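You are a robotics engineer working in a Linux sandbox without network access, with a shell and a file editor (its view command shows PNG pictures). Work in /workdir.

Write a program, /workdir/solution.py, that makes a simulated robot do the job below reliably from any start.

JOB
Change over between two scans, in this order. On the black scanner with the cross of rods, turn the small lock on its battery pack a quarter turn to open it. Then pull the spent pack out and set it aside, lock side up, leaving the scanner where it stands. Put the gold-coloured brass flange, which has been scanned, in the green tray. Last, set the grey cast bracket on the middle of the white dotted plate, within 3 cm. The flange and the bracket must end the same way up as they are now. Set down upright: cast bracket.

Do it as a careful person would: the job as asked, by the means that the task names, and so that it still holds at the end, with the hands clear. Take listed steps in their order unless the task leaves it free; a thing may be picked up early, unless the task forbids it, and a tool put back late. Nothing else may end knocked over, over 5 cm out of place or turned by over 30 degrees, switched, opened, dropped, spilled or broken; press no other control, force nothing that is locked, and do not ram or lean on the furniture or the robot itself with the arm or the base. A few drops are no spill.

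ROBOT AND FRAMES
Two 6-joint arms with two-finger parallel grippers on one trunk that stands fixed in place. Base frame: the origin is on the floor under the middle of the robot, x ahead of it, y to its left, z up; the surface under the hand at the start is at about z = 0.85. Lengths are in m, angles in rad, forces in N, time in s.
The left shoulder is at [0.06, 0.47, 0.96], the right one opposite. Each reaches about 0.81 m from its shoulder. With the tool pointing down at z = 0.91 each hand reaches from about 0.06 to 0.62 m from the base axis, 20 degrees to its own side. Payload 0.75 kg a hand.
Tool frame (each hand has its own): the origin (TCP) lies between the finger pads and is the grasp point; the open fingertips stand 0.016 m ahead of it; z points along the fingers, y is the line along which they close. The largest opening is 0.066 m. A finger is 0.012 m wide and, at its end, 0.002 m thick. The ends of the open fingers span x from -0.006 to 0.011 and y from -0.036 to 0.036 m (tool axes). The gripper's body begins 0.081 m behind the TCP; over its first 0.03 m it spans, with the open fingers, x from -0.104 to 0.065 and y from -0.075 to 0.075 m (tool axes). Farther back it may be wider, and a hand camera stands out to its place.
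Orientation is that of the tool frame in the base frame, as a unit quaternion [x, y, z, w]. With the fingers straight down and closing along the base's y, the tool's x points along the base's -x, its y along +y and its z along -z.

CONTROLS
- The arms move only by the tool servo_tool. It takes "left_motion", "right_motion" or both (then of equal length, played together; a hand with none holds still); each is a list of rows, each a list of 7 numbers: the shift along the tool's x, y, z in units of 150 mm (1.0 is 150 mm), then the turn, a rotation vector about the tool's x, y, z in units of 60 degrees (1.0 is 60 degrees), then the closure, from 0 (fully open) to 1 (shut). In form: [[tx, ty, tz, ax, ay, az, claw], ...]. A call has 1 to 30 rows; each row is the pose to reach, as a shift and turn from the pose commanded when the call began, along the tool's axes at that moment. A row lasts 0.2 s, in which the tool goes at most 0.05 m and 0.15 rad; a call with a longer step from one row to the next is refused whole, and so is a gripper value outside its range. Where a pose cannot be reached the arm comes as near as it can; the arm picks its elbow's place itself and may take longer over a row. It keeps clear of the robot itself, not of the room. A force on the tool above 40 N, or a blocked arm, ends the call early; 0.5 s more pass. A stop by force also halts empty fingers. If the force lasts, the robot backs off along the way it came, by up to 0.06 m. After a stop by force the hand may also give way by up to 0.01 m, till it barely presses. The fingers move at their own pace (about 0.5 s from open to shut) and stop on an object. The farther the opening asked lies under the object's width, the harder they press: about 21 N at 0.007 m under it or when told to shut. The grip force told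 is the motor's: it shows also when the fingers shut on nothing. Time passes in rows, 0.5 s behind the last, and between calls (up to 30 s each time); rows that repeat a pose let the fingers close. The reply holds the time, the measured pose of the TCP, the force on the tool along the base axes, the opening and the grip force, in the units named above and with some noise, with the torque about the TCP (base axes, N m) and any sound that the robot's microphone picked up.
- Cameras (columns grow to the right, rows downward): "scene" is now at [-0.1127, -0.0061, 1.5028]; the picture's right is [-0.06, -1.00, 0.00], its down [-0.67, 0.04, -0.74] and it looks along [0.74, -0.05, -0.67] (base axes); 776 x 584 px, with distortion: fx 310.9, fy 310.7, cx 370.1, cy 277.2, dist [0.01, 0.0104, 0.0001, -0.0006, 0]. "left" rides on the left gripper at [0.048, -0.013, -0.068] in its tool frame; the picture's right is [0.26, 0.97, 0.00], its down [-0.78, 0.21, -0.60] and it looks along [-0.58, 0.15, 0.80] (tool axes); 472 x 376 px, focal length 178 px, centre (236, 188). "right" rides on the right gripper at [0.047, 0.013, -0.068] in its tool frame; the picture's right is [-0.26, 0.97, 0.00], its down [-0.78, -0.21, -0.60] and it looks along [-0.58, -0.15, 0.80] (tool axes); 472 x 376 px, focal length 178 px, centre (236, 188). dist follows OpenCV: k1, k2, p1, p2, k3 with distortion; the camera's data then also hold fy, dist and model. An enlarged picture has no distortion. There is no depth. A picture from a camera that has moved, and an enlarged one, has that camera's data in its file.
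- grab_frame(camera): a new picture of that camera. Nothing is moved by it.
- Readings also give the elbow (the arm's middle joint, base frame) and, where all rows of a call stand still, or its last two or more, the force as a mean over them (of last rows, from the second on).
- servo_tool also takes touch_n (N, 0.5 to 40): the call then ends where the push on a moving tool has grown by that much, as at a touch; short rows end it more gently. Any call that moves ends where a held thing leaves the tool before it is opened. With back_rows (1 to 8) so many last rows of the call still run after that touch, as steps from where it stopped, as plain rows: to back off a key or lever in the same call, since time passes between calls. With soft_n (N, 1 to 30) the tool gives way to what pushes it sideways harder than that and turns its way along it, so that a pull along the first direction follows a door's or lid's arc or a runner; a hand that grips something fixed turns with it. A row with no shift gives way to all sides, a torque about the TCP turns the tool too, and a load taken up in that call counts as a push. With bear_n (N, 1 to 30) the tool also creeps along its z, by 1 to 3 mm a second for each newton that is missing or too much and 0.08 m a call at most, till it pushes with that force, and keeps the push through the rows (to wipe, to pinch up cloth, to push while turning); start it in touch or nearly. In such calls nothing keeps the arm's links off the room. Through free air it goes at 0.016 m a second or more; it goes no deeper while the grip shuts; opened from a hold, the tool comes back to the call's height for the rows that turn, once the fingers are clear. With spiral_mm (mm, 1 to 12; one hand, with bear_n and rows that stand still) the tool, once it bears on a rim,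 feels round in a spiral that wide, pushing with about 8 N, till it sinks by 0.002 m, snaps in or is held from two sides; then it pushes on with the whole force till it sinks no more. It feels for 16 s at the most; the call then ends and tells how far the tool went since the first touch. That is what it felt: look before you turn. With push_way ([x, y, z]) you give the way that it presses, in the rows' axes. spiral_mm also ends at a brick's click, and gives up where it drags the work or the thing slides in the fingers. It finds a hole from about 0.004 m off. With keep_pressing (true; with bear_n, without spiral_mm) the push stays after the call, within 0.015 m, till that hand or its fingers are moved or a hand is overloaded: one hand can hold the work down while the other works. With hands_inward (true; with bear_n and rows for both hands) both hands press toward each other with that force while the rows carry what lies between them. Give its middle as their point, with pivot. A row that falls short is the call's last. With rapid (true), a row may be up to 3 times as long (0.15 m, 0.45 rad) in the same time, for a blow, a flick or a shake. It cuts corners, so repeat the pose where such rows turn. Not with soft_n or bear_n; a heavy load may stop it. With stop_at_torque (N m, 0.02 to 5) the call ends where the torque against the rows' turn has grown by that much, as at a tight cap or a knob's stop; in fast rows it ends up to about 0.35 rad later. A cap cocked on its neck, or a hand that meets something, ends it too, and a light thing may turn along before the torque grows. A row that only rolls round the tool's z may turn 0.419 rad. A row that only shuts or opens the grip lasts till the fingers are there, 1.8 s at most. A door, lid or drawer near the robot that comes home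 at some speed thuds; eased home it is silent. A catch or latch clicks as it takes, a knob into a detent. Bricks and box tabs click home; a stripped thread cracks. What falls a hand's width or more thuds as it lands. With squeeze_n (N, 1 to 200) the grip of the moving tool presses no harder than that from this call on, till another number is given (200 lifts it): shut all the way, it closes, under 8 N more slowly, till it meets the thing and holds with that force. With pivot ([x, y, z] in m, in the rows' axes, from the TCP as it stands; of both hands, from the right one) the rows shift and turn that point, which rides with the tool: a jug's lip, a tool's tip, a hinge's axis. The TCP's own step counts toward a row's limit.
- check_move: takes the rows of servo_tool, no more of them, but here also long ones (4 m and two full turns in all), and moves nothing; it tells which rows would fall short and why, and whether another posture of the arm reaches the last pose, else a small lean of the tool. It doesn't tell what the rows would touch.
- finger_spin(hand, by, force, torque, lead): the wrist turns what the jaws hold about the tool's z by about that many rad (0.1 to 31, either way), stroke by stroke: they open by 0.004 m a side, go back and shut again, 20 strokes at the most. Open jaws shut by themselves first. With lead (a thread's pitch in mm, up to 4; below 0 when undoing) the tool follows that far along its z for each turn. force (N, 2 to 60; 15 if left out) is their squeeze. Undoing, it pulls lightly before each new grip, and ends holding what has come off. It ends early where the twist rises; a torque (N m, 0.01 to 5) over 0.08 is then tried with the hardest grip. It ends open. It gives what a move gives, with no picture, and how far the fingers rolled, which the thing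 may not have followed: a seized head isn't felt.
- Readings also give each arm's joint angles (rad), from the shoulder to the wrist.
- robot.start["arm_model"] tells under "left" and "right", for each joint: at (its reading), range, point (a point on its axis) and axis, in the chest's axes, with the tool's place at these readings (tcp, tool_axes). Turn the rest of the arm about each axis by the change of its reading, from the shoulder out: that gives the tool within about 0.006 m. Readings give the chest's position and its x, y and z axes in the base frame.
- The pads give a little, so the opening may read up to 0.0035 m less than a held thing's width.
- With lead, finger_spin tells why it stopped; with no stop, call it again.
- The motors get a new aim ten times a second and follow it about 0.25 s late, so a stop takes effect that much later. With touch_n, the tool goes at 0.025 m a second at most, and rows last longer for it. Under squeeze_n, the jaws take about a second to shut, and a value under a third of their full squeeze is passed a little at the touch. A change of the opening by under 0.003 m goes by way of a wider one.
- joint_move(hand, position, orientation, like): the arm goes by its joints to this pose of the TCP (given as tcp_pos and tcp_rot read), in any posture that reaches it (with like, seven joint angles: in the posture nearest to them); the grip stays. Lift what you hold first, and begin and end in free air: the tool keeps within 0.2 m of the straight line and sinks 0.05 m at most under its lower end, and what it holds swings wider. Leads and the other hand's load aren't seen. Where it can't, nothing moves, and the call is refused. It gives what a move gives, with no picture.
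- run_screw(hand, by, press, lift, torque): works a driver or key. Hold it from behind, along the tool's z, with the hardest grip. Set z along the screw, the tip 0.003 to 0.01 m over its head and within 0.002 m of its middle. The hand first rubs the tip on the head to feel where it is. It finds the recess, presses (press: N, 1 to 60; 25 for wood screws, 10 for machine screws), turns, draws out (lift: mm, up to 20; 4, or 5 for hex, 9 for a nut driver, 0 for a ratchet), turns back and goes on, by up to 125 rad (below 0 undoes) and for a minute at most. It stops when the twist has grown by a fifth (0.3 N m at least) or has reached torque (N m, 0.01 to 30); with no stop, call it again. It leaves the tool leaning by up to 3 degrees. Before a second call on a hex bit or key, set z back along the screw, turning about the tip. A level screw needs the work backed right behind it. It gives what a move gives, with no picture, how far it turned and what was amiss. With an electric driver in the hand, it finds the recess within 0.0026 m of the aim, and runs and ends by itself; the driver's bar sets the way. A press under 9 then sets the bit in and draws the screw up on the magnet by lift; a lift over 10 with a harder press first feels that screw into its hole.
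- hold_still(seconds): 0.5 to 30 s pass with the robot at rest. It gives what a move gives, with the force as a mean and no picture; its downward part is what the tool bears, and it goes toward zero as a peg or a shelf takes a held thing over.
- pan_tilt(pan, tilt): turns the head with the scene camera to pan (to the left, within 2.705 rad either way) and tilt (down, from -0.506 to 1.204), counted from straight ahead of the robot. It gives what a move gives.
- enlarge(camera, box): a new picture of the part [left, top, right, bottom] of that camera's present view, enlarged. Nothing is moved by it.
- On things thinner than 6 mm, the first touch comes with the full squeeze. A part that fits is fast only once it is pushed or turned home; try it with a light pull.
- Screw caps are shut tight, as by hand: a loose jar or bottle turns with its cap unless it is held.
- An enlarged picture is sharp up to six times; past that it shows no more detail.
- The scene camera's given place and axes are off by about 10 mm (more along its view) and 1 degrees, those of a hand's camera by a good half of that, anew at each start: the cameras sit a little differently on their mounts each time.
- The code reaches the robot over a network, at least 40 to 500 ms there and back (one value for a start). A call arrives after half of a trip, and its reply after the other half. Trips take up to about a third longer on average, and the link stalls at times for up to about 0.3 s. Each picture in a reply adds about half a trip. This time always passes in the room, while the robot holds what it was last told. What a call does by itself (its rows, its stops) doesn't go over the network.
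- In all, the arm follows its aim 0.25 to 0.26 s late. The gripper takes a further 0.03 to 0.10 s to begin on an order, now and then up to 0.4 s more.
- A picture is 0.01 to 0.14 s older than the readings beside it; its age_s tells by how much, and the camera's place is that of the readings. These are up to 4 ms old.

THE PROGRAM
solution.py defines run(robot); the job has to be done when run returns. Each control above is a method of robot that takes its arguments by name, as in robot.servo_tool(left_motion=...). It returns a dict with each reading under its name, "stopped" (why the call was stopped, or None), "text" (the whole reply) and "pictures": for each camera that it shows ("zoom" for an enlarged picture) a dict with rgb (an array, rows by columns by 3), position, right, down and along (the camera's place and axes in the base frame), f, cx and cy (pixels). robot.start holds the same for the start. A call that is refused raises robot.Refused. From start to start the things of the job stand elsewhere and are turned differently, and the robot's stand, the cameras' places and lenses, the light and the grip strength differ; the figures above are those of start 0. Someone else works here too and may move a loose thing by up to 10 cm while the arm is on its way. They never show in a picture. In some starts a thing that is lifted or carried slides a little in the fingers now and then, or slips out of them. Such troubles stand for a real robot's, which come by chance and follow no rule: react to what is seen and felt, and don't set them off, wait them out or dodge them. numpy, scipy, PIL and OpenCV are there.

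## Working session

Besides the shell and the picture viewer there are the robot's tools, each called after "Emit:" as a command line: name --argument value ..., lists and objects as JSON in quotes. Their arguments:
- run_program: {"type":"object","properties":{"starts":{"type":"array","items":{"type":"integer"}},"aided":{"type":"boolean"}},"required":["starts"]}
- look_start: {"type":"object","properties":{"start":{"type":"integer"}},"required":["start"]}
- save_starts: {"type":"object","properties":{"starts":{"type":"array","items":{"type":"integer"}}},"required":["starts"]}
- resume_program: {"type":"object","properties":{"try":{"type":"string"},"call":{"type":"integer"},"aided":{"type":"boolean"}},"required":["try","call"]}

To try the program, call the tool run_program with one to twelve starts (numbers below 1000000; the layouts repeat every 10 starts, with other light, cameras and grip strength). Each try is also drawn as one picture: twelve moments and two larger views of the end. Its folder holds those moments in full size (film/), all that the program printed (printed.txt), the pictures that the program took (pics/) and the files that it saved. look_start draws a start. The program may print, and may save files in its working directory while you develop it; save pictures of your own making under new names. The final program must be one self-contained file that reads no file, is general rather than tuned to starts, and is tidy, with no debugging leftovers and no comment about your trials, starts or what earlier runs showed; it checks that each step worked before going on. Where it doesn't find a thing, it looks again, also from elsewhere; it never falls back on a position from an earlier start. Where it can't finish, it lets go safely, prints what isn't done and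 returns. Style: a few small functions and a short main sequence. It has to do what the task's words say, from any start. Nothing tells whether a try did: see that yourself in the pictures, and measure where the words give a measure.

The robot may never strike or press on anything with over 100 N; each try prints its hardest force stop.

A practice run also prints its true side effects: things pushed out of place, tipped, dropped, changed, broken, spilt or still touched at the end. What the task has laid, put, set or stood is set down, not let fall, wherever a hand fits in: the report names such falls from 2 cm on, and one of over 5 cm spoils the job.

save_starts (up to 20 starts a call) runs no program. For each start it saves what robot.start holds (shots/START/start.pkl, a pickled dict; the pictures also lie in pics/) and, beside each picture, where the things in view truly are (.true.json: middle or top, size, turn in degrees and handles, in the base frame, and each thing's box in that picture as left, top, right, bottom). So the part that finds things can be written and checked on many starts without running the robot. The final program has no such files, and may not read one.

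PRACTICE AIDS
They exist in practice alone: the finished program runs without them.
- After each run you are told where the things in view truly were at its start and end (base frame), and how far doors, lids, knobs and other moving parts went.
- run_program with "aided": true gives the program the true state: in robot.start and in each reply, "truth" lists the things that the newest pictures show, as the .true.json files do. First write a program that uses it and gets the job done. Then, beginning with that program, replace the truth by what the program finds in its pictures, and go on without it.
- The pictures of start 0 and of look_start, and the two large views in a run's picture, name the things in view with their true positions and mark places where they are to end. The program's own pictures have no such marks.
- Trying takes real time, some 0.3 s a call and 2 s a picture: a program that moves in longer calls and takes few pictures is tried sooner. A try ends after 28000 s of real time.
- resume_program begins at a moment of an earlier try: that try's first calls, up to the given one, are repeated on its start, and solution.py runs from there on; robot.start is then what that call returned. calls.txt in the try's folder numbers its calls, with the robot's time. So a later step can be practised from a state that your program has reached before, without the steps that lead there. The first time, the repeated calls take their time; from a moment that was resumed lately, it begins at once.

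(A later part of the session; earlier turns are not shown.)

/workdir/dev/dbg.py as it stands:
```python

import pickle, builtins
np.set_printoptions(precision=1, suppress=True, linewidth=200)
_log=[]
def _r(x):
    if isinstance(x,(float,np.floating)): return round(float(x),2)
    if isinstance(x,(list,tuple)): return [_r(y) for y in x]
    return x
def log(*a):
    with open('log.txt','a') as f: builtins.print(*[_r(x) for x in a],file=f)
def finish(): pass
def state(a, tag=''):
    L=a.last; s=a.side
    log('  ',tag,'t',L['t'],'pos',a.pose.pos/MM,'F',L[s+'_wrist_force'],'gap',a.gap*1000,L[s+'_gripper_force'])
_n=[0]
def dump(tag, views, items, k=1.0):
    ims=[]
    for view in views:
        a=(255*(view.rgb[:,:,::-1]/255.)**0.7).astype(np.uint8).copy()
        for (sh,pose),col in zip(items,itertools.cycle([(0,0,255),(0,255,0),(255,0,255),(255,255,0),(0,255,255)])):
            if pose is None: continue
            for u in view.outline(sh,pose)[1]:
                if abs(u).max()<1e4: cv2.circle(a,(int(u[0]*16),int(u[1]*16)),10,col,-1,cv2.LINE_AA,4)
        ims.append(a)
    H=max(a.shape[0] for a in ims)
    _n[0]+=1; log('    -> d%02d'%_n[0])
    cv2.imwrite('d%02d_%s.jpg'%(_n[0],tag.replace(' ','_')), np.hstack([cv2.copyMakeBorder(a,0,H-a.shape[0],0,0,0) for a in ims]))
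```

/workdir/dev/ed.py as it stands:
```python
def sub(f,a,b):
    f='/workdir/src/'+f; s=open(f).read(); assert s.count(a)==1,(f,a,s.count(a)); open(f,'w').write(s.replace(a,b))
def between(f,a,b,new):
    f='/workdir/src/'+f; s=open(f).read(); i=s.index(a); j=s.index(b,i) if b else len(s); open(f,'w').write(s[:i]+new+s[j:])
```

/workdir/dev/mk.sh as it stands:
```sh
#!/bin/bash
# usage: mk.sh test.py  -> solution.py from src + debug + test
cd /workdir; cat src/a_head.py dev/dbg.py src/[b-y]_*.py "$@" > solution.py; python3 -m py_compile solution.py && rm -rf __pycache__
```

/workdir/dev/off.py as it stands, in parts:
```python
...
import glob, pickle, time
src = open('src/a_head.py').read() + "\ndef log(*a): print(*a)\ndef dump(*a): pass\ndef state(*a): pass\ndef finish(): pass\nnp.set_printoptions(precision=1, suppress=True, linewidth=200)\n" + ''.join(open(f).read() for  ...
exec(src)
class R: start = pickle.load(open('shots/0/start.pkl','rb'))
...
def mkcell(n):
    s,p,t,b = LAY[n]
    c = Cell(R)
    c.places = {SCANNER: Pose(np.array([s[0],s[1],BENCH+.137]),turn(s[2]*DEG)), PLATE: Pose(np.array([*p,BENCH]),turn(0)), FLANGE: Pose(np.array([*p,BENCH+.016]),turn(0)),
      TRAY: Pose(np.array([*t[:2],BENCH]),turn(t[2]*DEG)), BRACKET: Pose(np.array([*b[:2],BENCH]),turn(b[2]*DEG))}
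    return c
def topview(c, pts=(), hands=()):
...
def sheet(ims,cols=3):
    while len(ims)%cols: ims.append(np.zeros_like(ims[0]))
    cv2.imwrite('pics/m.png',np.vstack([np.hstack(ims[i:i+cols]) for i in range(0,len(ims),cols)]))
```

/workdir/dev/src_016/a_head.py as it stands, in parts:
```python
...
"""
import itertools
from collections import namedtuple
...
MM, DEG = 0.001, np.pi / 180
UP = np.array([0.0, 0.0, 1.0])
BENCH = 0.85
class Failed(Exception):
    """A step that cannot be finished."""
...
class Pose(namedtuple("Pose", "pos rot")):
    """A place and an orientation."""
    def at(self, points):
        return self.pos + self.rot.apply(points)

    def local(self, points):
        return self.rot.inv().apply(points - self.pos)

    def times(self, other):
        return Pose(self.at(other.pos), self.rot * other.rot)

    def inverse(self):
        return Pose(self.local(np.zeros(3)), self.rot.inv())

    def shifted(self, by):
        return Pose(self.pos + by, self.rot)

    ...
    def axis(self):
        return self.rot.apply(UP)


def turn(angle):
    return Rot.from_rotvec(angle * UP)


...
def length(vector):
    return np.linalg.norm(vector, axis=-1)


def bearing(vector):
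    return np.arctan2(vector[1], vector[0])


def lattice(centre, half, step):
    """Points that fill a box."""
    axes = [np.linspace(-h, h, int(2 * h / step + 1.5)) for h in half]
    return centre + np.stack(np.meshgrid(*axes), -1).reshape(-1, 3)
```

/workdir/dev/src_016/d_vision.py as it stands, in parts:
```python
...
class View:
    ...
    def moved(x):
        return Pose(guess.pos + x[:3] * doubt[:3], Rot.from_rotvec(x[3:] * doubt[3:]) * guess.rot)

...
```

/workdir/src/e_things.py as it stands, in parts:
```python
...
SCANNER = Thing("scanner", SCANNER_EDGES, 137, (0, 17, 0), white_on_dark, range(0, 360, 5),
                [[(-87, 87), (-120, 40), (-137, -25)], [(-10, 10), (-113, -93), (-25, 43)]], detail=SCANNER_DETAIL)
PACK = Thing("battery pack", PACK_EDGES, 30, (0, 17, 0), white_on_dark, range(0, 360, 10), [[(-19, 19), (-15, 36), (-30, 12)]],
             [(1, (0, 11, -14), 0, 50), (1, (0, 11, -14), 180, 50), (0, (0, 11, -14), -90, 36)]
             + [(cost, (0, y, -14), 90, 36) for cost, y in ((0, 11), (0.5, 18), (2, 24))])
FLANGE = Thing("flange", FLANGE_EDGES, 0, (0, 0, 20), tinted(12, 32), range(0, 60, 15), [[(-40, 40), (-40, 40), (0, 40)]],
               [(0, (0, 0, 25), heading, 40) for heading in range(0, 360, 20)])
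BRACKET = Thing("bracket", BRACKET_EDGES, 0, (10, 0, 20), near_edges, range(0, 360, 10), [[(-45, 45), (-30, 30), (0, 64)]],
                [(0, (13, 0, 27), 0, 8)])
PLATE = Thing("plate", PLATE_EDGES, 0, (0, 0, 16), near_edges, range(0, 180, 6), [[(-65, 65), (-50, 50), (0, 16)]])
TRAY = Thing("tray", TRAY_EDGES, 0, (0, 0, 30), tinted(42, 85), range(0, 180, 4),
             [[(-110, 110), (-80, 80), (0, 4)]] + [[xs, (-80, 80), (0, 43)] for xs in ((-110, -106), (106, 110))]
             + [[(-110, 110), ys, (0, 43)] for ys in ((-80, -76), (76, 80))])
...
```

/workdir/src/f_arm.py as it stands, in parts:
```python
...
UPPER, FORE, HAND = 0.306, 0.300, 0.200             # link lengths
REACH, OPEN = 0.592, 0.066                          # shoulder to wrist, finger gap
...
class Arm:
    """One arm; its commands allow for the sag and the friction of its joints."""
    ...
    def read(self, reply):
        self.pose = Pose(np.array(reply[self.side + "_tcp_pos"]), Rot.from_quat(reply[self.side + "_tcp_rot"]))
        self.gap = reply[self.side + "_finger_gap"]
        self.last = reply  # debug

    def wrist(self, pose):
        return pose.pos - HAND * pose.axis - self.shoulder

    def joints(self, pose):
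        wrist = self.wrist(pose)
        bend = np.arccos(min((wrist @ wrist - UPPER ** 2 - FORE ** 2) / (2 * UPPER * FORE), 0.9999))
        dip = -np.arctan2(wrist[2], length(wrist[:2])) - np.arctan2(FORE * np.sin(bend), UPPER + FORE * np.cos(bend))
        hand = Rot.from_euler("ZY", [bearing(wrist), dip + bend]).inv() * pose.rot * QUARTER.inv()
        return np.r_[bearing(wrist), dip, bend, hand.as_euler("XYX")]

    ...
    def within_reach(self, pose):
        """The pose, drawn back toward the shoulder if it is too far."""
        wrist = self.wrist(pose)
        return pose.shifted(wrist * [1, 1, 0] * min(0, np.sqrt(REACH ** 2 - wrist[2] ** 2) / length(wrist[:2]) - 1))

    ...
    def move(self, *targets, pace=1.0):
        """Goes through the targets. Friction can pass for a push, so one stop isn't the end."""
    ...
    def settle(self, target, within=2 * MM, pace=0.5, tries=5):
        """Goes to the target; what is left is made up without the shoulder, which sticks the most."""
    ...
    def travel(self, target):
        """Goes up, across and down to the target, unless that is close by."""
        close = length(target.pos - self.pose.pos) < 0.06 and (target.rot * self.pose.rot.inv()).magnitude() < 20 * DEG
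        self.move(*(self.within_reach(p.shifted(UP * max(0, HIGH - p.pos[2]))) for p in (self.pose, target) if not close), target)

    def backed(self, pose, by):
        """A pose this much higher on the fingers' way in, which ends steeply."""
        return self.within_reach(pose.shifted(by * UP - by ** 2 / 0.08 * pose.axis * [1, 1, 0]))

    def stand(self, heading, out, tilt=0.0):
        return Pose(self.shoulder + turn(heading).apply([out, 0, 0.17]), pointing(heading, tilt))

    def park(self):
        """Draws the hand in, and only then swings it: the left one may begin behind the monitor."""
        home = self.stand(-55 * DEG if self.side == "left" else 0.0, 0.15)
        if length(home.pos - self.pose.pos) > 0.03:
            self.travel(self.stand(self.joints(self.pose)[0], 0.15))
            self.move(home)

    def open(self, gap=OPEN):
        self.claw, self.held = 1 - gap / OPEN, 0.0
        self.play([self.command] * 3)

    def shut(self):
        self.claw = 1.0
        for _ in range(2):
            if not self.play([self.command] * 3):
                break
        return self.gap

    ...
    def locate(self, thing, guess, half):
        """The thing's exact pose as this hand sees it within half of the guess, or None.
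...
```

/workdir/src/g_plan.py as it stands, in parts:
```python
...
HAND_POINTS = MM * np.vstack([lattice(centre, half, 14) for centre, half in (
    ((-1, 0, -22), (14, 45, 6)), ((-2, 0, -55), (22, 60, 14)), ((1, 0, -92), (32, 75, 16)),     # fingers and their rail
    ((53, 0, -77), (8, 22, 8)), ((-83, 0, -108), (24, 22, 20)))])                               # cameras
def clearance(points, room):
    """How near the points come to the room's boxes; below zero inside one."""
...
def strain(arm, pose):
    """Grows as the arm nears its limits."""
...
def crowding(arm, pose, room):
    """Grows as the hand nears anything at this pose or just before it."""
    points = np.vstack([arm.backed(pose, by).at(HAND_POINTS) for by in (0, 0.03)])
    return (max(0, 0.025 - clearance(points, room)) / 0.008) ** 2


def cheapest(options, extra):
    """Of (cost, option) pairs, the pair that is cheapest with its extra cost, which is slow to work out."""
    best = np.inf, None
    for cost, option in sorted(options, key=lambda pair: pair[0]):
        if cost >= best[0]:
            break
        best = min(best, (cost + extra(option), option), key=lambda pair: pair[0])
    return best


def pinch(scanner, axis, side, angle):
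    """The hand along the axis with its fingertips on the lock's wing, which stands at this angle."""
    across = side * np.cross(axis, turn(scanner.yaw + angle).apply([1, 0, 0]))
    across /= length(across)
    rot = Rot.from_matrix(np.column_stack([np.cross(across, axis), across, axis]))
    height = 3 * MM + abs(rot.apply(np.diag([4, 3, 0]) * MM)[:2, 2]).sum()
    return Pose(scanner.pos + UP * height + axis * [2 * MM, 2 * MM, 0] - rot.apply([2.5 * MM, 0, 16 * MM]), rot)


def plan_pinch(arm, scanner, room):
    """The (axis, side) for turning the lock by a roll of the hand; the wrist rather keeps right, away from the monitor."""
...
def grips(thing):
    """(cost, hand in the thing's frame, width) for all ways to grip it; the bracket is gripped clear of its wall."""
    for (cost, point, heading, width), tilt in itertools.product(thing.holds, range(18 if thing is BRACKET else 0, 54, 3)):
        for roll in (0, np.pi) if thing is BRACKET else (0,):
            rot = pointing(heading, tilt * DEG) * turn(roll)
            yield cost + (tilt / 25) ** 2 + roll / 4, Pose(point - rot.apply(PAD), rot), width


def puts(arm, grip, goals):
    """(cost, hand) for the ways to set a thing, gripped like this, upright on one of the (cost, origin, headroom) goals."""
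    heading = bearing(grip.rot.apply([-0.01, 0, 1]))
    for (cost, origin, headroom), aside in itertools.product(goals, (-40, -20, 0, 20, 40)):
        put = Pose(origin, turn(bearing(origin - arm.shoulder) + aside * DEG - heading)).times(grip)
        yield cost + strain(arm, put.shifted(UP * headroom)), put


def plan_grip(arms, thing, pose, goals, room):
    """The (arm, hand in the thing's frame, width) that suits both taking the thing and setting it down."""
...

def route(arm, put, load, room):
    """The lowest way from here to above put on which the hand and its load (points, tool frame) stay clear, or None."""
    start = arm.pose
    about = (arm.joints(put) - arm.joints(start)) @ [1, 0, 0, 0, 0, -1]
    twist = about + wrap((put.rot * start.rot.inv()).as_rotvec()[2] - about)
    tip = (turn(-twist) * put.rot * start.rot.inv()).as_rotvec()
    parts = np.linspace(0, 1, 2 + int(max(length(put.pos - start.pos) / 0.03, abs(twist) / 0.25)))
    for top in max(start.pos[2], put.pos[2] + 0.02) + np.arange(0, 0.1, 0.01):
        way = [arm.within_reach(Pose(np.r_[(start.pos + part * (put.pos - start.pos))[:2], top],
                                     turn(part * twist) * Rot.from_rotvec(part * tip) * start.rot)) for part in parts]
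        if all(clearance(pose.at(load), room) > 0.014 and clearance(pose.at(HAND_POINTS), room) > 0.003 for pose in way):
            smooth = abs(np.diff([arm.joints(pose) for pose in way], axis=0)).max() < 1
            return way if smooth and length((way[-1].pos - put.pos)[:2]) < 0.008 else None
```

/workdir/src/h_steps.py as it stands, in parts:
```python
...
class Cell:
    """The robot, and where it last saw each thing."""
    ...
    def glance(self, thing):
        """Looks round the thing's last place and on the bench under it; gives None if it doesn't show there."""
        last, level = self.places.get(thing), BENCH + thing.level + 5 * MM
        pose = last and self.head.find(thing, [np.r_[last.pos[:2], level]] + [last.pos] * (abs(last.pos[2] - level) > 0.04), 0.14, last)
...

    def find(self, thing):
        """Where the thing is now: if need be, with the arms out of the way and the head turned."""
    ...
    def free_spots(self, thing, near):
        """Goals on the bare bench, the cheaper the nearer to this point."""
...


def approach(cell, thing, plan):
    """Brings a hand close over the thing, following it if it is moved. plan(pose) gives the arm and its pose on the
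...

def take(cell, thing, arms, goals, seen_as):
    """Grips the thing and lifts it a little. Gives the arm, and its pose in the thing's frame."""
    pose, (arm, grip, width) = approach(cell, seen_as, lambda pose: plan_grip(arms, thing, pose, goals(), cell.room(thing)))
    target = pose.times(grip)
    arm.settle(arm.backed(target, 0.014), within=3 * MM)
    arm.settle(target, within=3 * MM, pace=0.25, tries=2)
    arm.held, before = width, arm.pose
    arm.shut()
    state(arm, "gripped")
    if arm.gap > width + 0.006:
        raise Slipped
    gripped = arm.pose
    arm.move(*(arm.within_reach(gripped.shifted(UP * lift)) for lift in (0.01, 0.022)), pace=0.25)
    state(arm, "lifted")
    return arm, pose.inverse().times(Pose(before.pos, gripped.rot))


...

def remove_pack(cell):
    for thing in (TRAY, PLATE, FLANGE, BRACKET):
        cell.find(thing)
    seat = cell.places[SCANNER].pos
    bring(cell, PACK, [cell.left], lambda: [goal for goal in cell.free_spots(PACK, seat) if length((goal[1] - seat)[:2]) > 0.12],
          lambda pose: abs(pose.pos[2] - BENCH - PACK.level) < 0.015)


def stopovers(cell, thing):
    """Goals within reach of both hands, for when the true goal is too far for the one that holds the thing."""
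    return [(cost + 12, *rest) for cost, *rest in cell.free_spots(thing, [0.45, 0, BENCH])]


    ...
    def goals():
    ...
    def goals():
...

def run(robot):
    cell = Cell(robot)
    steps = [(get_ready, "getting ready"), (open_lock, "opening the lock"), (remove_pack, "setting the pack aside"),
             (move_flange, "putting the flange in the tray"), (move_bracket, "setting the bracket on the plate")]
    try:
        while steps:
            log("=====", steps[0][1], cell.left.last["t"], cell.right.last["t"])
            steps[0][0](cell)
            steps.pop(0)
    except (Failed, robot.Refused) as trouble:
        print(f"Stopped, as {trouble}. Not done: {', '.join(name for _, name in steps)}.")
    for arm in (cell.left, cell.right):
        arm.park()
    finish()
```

```bash
cd /workdir; python3 - <<'EOF'
exec(open('/workdir/dev/ed.py').read())
f='h_steps.py'
between(f,'def take','def remove_pack','''def take(cell, thing, arms, goals):
    """Grips the thing and lifts it a little. Gives the arm, and its pose in the thing's frame."""
    seen_as = thing if thing in cell.places else SCANNER
    pose, (arm, grip, width) = approach(cell, seen_as, lambda pose: plan_grip(arms, thing, pose, goals(), cell.room(thing)))
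    cell.places[thing], target = pose, pose.times(grip)
    arm.settle(arm.backed(target, 0.016), within=3 * MM)
    arm.settle(target, within=3 * MM, pace=0.25, tries=2)
    arm.held, before = width, arm.pose
    if arm.shut() > width + 0.006:
        raise Slipped
    state(arm, "gripped")
    gripped = arm.pose
    arm.move(*(arm.within_reach(gripped.shifted(UP * lift)) for lift in (0.01, 0.022)), pace=0.25)
    state(arm, "lifted")
    return arm, pose.inverse().times(Pose(before.pos, gripped.rot))


def carry(cell, arm, thing, grip, goals, onto):
    """Carries the held thing low to just over its goal, following that if it is moved. Gives where it is to stand."""
    load = grip.local(lattice(thing.boxes[0].mean(1), np.ptp(thing.boxes[0], axis=1) / 2, 0.014))
    for _ in range(3):
        room = cell.room(thing)
        options = [(cost + crowding(arm, put, room), put) for cost, put in puts(arm, grip, goals()) if cost < np.inf]
        for cost, put in sorted(options, key=lambda pair: pair[0]):
            way = route(arm, put, load, room)
            if way:
                break
        else:
            raise Failed(f"there is no clear way for the {thing.name}")
        log("carry", thing.name, cost, put.times(grip.inverse()).pos / MM, "rise", (way[0].pos[2] - put.pos[2]) / MM, "clear", clearance(put.at(HAND_POINTS), room) / MM)
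        arm.settle(way[0], within=6 * MM, tries=1)
        arm.move(*way[1:], pace=0.6)
        log("  carried", (arm.pose.pos - way[-1].pos) / MM)
        known = cell.places.get(onto)
        if not onto or not cell.glance(onto) or length((cell.places[onto].pos - known.pos)[:2]) < 0.012:
            break
    arm.settle(put.shifted(UP * 0.012), within=4 * MM, pace=0.3, tries=2)
    return put.times(grip.inverse())


def set_down(arm):
    """Lowers the load till it goes no deeper, eases off, lets go and draws back."""
    start, lead = arm.pose, arm.lead
    for step in [0.02] + [0.011] * 16:
        height = arm.pose.pos[2]
        arm.move(start.shifted(UP * (height - step - start.pos[2])), pace=0.12)
        log("  lowered", (arm.pose.pos - start.pos) / MM, arm.last[arm.side + "_wrist_force"])
        if arm.pose.pos[2] > height - 0.003:
            break
    arm.lead = lead
    arm.move(arm.pose.shifted(-0.004 * UP))
    arm.open()
    state(arm, "opened")
    arm.move(arm.backed(arm.pose, 0.03), arm.backed(arm.pose, 0.06), pace=0.5)


def bring(cell, thing, arms, goals, is_there, onto=None):
    """Takes the thing to one of its goals, again and again till it is seen to stand there."""
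    for _ in range(7):
        try:
            arm, grip = take(cell, thing, arms, goals)
            cell.places[thing] = carry(cell, arm, thing, grip, goals, onto)
            set_down(arm)
        except Slipped:
            log("SLIPPED", thing.name)
            for arm in arms:
                arm.open()
                arm.park()
            continue
        pose = arm.locate(thing, cell.places[thing], 0.02)
        arm.park()
        pose = cell.places[thing] = pose or cell.find(thing)
        if onto:
            cell.find(onto)
        if pose.axis[2] > np.cos(5 * DEG) and is_there(pose):
            return
    raise Failed(f"the {thing.name} doesn't stay where it belongs")


''')
between(f,'def run(robot)',None,'''def clear_hands(cell, troubles):
    """Sets down what a hand still holds, and draws both hands back."""
    for arm in (cell.left, cell.right):
        with contextlib.suppress(Slipped, *troubles):
            if arm.held:
                set_down(arm)
        with contextlib.suppress(*troubles):
            arm.open()
            arm.park()


def run(robot):
    cell, troubles = Cell(robot), (Failed, robot.Refused)
    steps = [(get_ready, "getting ready"), (open_lock, "opening the lock"), (remove_pack, "setting the pack aside"),
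             (move_flange, "putting the flange in the tray"), (move_bracket, "setting the bracket on the plate")]
    try:
        while steps:
            log("=====", steps[0][1], cell.left.last["t"], cell.right.last["t"])
            steps[0][0](cell)
            steps.pop(0)
        print("The change-over is done.")
    except troubles as trouble:
        print(f"Stopped, as {trouble}. Not done: {', '.join(name for _, name in steps)}.")
        clear_hands(cell, troubles)
''')
sub('a_head.py','import itertools','import contextlib\nimport itertools')
EOF
cat > dev/t1.py <<'EOF'
exec(open('dev/off.py').read())
ims=[]
class Rob:
    start=R.start
for n in range(10):
    print('---',n)
    c=mkcell(n); seat=c.places[SCANNER].pos; hands=[]
    t=time.time()
    plan_pinch(c.left,c.places[SCANNER],c.room())
    g=[x for x in c.free_spots(PACK, seat) if length((x[1]-seat)[:2])>0.12]
    def sim(thing,arms,pose,g):
        arm,grip,w=plan_grip(arms,thing,pose,g,c.room(thing)); room=c.room(thing)
        arm.pose=arm.within_reach(pose.times(grip).shifted(UP*0.018))
        load = grip.local(lattice(thing.boxes[0].mean(1), np.ptp(thing.boxes[0], axis=1) / 2, 0.014))
        options = [(cost + crowding(arm, put, room), put) for cost, put in puts(arm, grip, g) if cost < np.inf]
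        for k,(cost, put) in enumerate(sorted(options, key=lambda pair: pair[0])):
            way = route(arm, put, load, room)
            if way: break
        c.places[thing]=put.times(grip.inverse()); hands.append(put)
        print('    put',k,round(cost,1),c.places[thing].pos/MM,'clear %.0f'%(clearance(put.at(HAND_POINTS),room)/MM),'d %.0f'%(max(length(arm.wrist(p)) for p in way)/MM),'rise %.0f'%((way[0].pos[2]-put.pos[2])/MM), 't %.1f'%(time.time()-t))
    sim(PACK,[c.left],c.places[SCANNER],g)
    for _ in range(2):
        g=[(20 * abs(x) + 60 * abs(y), c.places[TRAY].at([x, y, z]), 0.055) for x, y, z in lattice(UP * 0.004, (0.045, 0.016, 0), 0.016)] + stopovers(c, FLANGE)
        sim(FLANGE,[c.right,c.left],c.places[FLANGE],g)
        if (abs(c.places[TRAY].local(c.places[FLANGE].pos)) < (0.08, 0.05, 0.025)).all(): break
    sim(BRACKET,[c.right],c.places[BRACKET],[(0, c.places[PLATE].at(PLATE.anchor), 0.025)] + stopovers(c, BRACKET))
    ims.append(topview(c,[],hands))
sheet(ims)
EOF
sed -i 's/def log(\*a): print(\*a)/def _r(x): return round(float(x),1) if isinstance(x,(float,np.floating)) else [_r(y) for y in x] if isinstance(x,(list,tuple)) else x\\ndef log(*a): print(*map(_r,a))/' dev/off.py; python3 dev/t1.py
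```

```text
--- 0
plan pinch 14.7 [32.0, -17.1, -1] [1.8, 8.3, 4.3]
plan grip battery pack 14.1 ['left', 39.0, -4.0, 36.0, 12.0, 585.7]
    put 0 3.8 [500. 270. 880.] clear 26 d 592 rise 195 t 2.0
plan grip flange 7.2 ['right', 39.0, 40.0, 40.0, 37.5, 491.5]
    put 0 4.8 [435.2  88.3 854. ] clear 13 d 573 rise 70 t 13.2
plan grip bracket 1.5 ['right', 24.0, 174.0, 8.0, 45.4, 469.1]
    put 0 0.2 [540. -90. 866.] clear 45 d 561 rise 20 t 14.1
--- 1
plan pinch 0.7 [14.0, -0.2, -1] [35.2, 44.1, 30.0]
plan grip battery pack 4.6 ['left', 18.0, -6.0, 50.0, 31.4, 533.6]
    put 0 3.0 [460. 370. 880.] clear 22 d 545 rise 135 t 2.7
plan grip flange 3.7 ['right', 33.0, 40.0, 40.0, 40.0, 511.5]
    put 0 1.9 [353.4 123.3 854. ] clear 18 d 571 rise 60 t 10.3
plan grip bracket 1.5 ['right', 24.0, -63.0, 8.0, 45.4, 471.0]
    put 0 0.2 [540. -90. 866.] clear 45 d 561 rise 20 t 11.4
--- 2
plan pinch 1.0 [18.0, -2.9, 1] [46.5, 47.1, 55.5]
plan grip battery pack 2.9 ['left', 15.0, -12.0, 36.0, 32.3, 549.2]
    put 0 2.5 [500. 390. 880.] clear 28 d 561 rise 135 t 2.2
plan grip flange 1.6 ['right', 27.0, 40.0, 40.0, 42.3, 479.0]
    put 0 0.4 [403.1  54.7 854. ] clear 24 d 559 rise 60 t 8.9
plan grip bracket 0.6 ['right', 18.0, 61.0, 8.0, 47.4, 365.4]
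    put 0 0.0 [ 540. -190.  866.] clear 47 d 528 rise 20 t 9.4
--- 3
plan pinch 0.6 [12.0, -3.4, 1] [50.3, 50.6, 53.4]
plan grip battery pack 3.0 ['left', 15.0, -41.0, 36.0, 32.3, 531.2]
    put 0 2.6 [460. 370. 880.] clear 25 d 543 rise 135 t 4.3
plan grip flange 8.0 ['right', 36.0, 40.0, 40.0, 38.8, 501.4]
    put 0 5.9 [458.9  78.7 854. ] clear 11 d 577 rise 60 t 14.2
plan grip bracket 1.5 ['right', 24.0, -66.0, 8.0, 45.4, 497.1]
    put 0 0.2 [540. -90. 866.] clear 45 d 561 rise 20 t 15.3
--- 4
plan pinch 1.4 [20.0, -14.5, 1] [45.3, 43.8, 47.3]
plan grip battery pack 3.8 ['left', 18.0, -57.0, 36.0, 31.4, 562.3]
    put 0 2.8 [460. 250. 880.] clear 22 d 573 rise 135 t 3.8
plan grip flange 0.1 ['right', 6.0, 40.0, 40.0, 48.7, 553.9]
    put 0 0.0 [366. -58. 854.] clear 32 d 568 rise 60 t 4.4
plan grip bracket 0.8 ['right', 18.0, -91.0, 8.0, 40.0, 424.8]
    put 0 0.0 [ 540. -190.  866.] clear 47 d 538 rise 50 t 4.8
--- 5
plan pinch 2.5 [30.0, -15.8, 1] [37.3, 44.8, 40.6]
plan grip battery pack 4.7 ['left', 30.0, 12.0, 36.0, 27.2, 567.7]
    put 0 2.4 [500. 170. 880.] clear 24 d 578 rise 135 t 2.3
plan grip flange 0.8 ['right', 9.0, 40.0, 40.0, 48.0, 543.2]
    put 0 0.6 [366.2 -23.7 854. ] clear 30 d 557 rise 60 t 6.4
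plan grip bracket 0.7 ['right', 18.0, 116.0, 8.0, 47.4, 385.4]
    put 0 0.0 [ 540. -190.  866.] clear 47 d 528 rise 20 t 6.9
--- 6
plan pinch 2.5 [30.0, -0.8, 1] [37.4, 39.3, 50.0]
plan grip battery pack 3.8 ['left', 27.0, 0.0, 36.0, 28.3, 555.4]
    put 0 2.5 [560. 290. 880.] clear 33 d 566 rise 135 t 2.6
plan grip flange 13.3 ['right', 24.0, 40.0, 40.0, 43.4, 555.8]
    put 0 12.3 [440. -10. 850.] clear 43 d 560 rise 34 t 9.9
plan grip flange 2.5 ['left', 30.0, -49.6, 40.0, 35.8, 518.7]
    put 0 1.1 [586.1 102.1 854. ] clear 25 d 563 rise 60 t 20.0
plan grip bracket 1.8 ['right', 27.0, 148.0, 8.0, 44.3, 501.7]
    put 0 0.3 [ 590. -140.  866.] clear 44 d 562 rise 20 t 21.5
--- 7
plan pinch 6.6 [46.0, -10.5, 1] [22.7, 30.4, 31.8]
plan grip battery pack 7.9 ['left', 48.0, 5.0, 36.0, 19.6, 573.0]
    put 0 2.5 [600. 170. 880.] clear 24 d 581 rise 135 t 1.4
plan grip flange 1.3 ['right', 27.0, 20.0, 40.0, 42.3, 435.9]
    put 0 0.2 [525. -45. 854.] clear 29 d 562 rise 60 t 5.9
plan grip bracket 0.6 ['right', 18.0, 84.0, 8.0, 47.4, 341.5]
    put 0 0.0 [ 540. -290.  866.] clear 47 d 487 rise 20 t 6.2
--- 8
plan pinch 0.5 [10.0, -5.2, 1] [47.5, 48.6, 54.2]
plan grip battery pack 3.1 ['left', 9.0, -47.0, 36.0, 34.0, 545.9]
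    put 0 3.0 [440. 370. 880.] clear 22 d 558 rise 135 t 5.1
plan grip flange 3.6 ['right', 36.0, 40.0, 40.0, 38.8, 448.3]
    put 0 1.5 [544.3 -23.4 854. ] clear 22 d 566 rise 60 t 14.8
plan grip bracket 0.5 ['right', 18.0, 12.0, 8.0, 47.4, 286.5]
    put 0 0.0 [ 540. -190.  866.] clear 47 d 528 rise 20 t 15.3
--- 9
plan pinch 1.5 [22.0, -7.6, 1] [43.6, 44.8, 54.8]
plan grip battery pack 3.5 ['left', 18.0, -11.0, 36.0, 31.4, 558.4]
    put 0 2.8 [500. 330. 880.] clear 22 d 570 rise 135 t 2.2
plan grip flange 8.3 ['right', 36.0, 20.0, 40.0, 24.1, 508.8]
    put 0 6.1 [390.5 102.4 854. ] clear 10 d 569 rise 60 t 10.4
plan grip bracket 1.3 ['right', 24.0, -2.0, 8.0, 45.4, 419.2]
    put 0 0.2 [540. -90. 866.] clear 45 d 561 rise 20 t 11.1
```

```bash
cd /workdir; python3 - <<'EOF'
exec(open('/workdir/dev/ed.py').read())
f='g_plan.py'
between(f,'def cheapest','def pinch','''def cheapest(options, *extras):
    """Of (cost, option) pairs, the one that is cheapest with its extra costs, which are slow to work out."""
    best = np.inf, None
    for cost, option in sorted(options, key=lambda pair: pair[0]):
        for extra in extras:
            cost += extra(option) if cost < best[0] else 0
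        best = (cost, option) if cost < best[0] else best
    return best


''')
between(f,'def puts','def route','''def plan_put(arm, grip, goals, room, *extras):
    """(cost, hand) for setting a thing, gripped like this, upright on the best of the (cost, origin, headroom) goals."""
    heading, options = bearing(grip.rot.apply([-0.01, 0, 1])), []
    for (cost, origin, headroom), aside in itertools.product(goals, (-40, -20, 0, 20, 40)):
        if length(origin - arm.shoulder) < REACH + 0.8 * HAND:
            put = Pose(origin, turn(bearing(origin - arm.shoulder) + aside * DEG - heading)).times(grip)
            options.append((cost + strain(arm, put.shifted(UP * headroom)), put))
    return cheapest(options, lambda put: crowding(arm, put, room), *extras)


def plan_grip(arms, thing, pose, goals, room):
    """The (arm, hand in the thing's frame, width) that suits both taking the thing and setting it down."""
    def putting(option):
        arm, grip, _ = option
        alike = arm, *grip.local(np.outer([0, 1], UP)).round(3).ravel()
        if alike not in costs:
            costs[alike] = plan_put(arm, grip, goals, room)[0]
        return costs[alike]

    costs = {}
    options = [(cost + strain(arm, pose.times(grip).shifted(UP * 0.01)), (arm, grip, width)) for arm in arms for cost, grip, width in grips(thing)]
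    cost, option = cheapest(options, lambda option: crowding(option[0], pose.times(option[1]), room), putting)
    log("plan grip", thing.name, cost, option and (option[0].side, np.arccos(-option[1].axis[2]) / DEG, bearing(pose.times(option[1]).axis) / DEG, option[2] / MM, clearance(pose.times(option[1]).at(HAND_POINTS), room) / MM, length(option[0].wrist(pose.times(option[1]))) / MM))
    if option is None:
        raise Failed(f"the {thing.name} is out of reach")
    return option


''')
s=open('/workdir/src/'+f).read()
s+='''

def plan_carry(arm, thing, grip, goals, room):
    """Where the hand is to set down the thing that it holds, and its way there: the lower, the better."""
    def climb(put):
        way = route(arm, put, load, room)
        return 30 * (way[0].pos[2] - arm.pose.pos[2]) if way else np.inf

    load = grip.local(lattice(thing.boxes[0].mean(1), np.ptp(thing.boxes[0], axis=1) / 2, 0.014))
    cost, put = plan_put(arm, grip, goals, room, climb)
    if put is None:
        raise Failed(f"there is no clear way for the {thing.name}")
    log("carry", thing.name, cost, put.times(grip.inverse()).pos / MM, "rise", (route(arm, put, load, room)[0].pos[2] - put.pos[2]) / MM, "clear", clearance(put.at(HAND_POINTS), room) / MM)
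    return put, route(arm, put, load, room)
'''
open('/workdir/src/'+f,'w').write(s)
f='h_steps.py'
between(f,'    load = grip.local(lattice','        arm.settle(way[0]','''    for _ in range(3):
        put, way = plan_carry(arm, thing, grip, goals(), cell.room(thing))
''')
sub(f,'for cost, *rest in cell.free_spots(thing, [0.45, 0, BENCH])]','for cost, *rest in cell.free_spots(thing, [0.45, 0, BENCH]) if cost < 3]')
EOF
python3 - <<'EOF'
s=open('/workdir/dev/t1.py').read()
i=s.index("        load = grip.local"); j=s.index("        c.places[thing]=put")
s=s[:i]+"        put,way=plan_carry(arm,thing,grip,g,room); k=0; cost=0\n"+s[j:]
open('/workdir/dev/t1.py','w').write(s)
EOF
python3 dev/t1.py | grep -E '^---|  put' | cut -c1-90
```

```text
--- 0
    put 0 0 [500. 270. 880.] clear 26 d 592 rise 195 t 2.2
    put 0 0 [435.2  88.3 854. ] clear 13 d 573 rise 70 t 3.6
    put 0 0 [540. -90. 866.] clear 45 d 561 rise 20 t 3.8
--- 1
    put 0 0 [460. 370. 880.] clear 22 d 545 rise 135 t 2.6
    put 0 0 [353.4 123.3 854. ] clear 18 d 571 rise 60 t 3.4
    put 0 0 [540. -90. 866.] clear 45 d 561 rise 20 t 3.6
--- 2
    put 0 0 [500. 390. 880.] clear 28 d 561 rise 135 t 1.8
    put 0 0 [403.1  54.7 854. ] clear 24 d 559 rise 60 t 2.5
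    put 0 0 [ 540. -190.  866.] clear 47 d 528 rise 20 t 2.7
--- 3
    put 0 0 [460. 370. 880.] clear 25 d 543 rise 135 t 2.7
    put 0 0 [458.9  78.7 854. ] clear 11 d 577 rise 60 t 3.2
    put 0 0 [540. -90. 866.] clear 45 d 561 rise 20 t 3.3
--- 4
    put 0 0 [460. 250. 880.] clear 22 d 573 rise 135 t 2.1
    put 0 0 [366. -58. 854.] clear 32 d 568 rise 60 t 2.6
    put 0 0 [ 540. -190.  866.] clear 47 d 538 rise 50 t 2.8
--- 5
    put 0 0 [500. 170. 880.] clear 24 d 578 rise 135 t 1.5
    put 0 0 [366.2 -23.7 854. ] clear 30 d 557 rise 60 t 1.9
    put 0 0 [ 540. -190.  866.] clear 47 d 528 rise 20 t 2.1
--- 6
    put 0 0 [560. 290. 880.] clear 33 d 566 rise 135 t 1.4
    put 0 0 [440. -10. 850.] clear 43 d 560 rise 34 t 2.0
    put 0 0 [586.1 102.1 854. ] clear 25 d 563 rise 60 t 3.0
    put 0 0 [ 590. -140.  866.] clear 44 d 562 rise 20 t 3.3
--- 7
    put 0 0 [600. 170. 880.] clear 24 d 581 rise 135 t 0.7
    put 0 0 [525. -45. 854.] clear 29 d 562 rise 60 t 1.2
    put 0 0 [ 540. -290.  866.] clear 47 d 487 rise 20 t 1.3
--- 8
    put 0 0 [440. 370. 880.] clear 22 d 558 rise 135 t 3.8
    put 0 0 [544.3 -23.4 854. ] clear 22 d 566 rise 60 t 4.5
    put 0 0 [ 540. -190.  866.] clear 47 d 528 rise 20 t 4.7
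--- 9
    put 0 0 [500. 330. 880.] clear 22 d 570 rise 135 t 1.7
    put 0 0 [390.5 102.4 854. ] clear 10 d 569 rise 60 t 2.6
    put 0 0 [540. -90. 866.] clear 45 d 561 rise 20 t 2.8
```

```bash
cd /workdir; dev/mk.sh; python3 - <<'EOF'
# dry check of Arm.drive / stairs with an ideal robot
exec(open('/workdir/dev/off.py').read())
class Fake:
    start=R.start
    def servo_tool(self,left_motion):
        prev=np.zeros(6)
        for r in np.array(left_motion):
            assert length(r[:3]-prev[:3])*0.15<=0.05 and (Rot.from_rotvec(r[3:6]*60*DEG)*Rot.from_rotvec(prev[3:]*60*DEG).inv()).magnitude()<=0.15; prev=r[:6]
        p=a.command.times(Pose(r[:3]*.15,Rot.from_rotvec(r[3:6]*60*DEG))); self.rows=getattr(self,'rows',0)+len(left_motion)
        return dict(left_tcp_pos=p.pos,left_tcp_rot=p.rot.as_quat(),left_finger_gap=.066,stopped=None)
F=Fake(); a=Arm(F,'left'); c=mkcell(0)
a.park(); print(F.rows)
o=plan_pinch(a,c.places[SCANNER],c.room()); P=pinch(c.places[SCANNER],*o,0)
for name,fn in (('travel',lambda:a.travel(a.backed(P,.075))),('near',lambda:a.move(a.backed(P,.032),pace=.5)),('down',lambda:a.move(P,pace=.2)),('park',a.park)):
    F.rows=0; fn(); print(name,F.rows,a.pose.pos/MM,a.joints(a.pose)[2])
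EOF
```

```text
26
plan pinch 14.7 [32.0, -17.1, -1] [1.8, 8.3, 4.3]
travel 75 [ 647.9  288.9 1082.4] 0.5017206024719656
near 17 [ 675.6  278.5 1033.7] 0.428358629932634
down 6 [ 684.3  275.8 1004.8] 0.47834004897170196
park 86 [ 149.   342.4 1126. ] 1.7031870877038076
```

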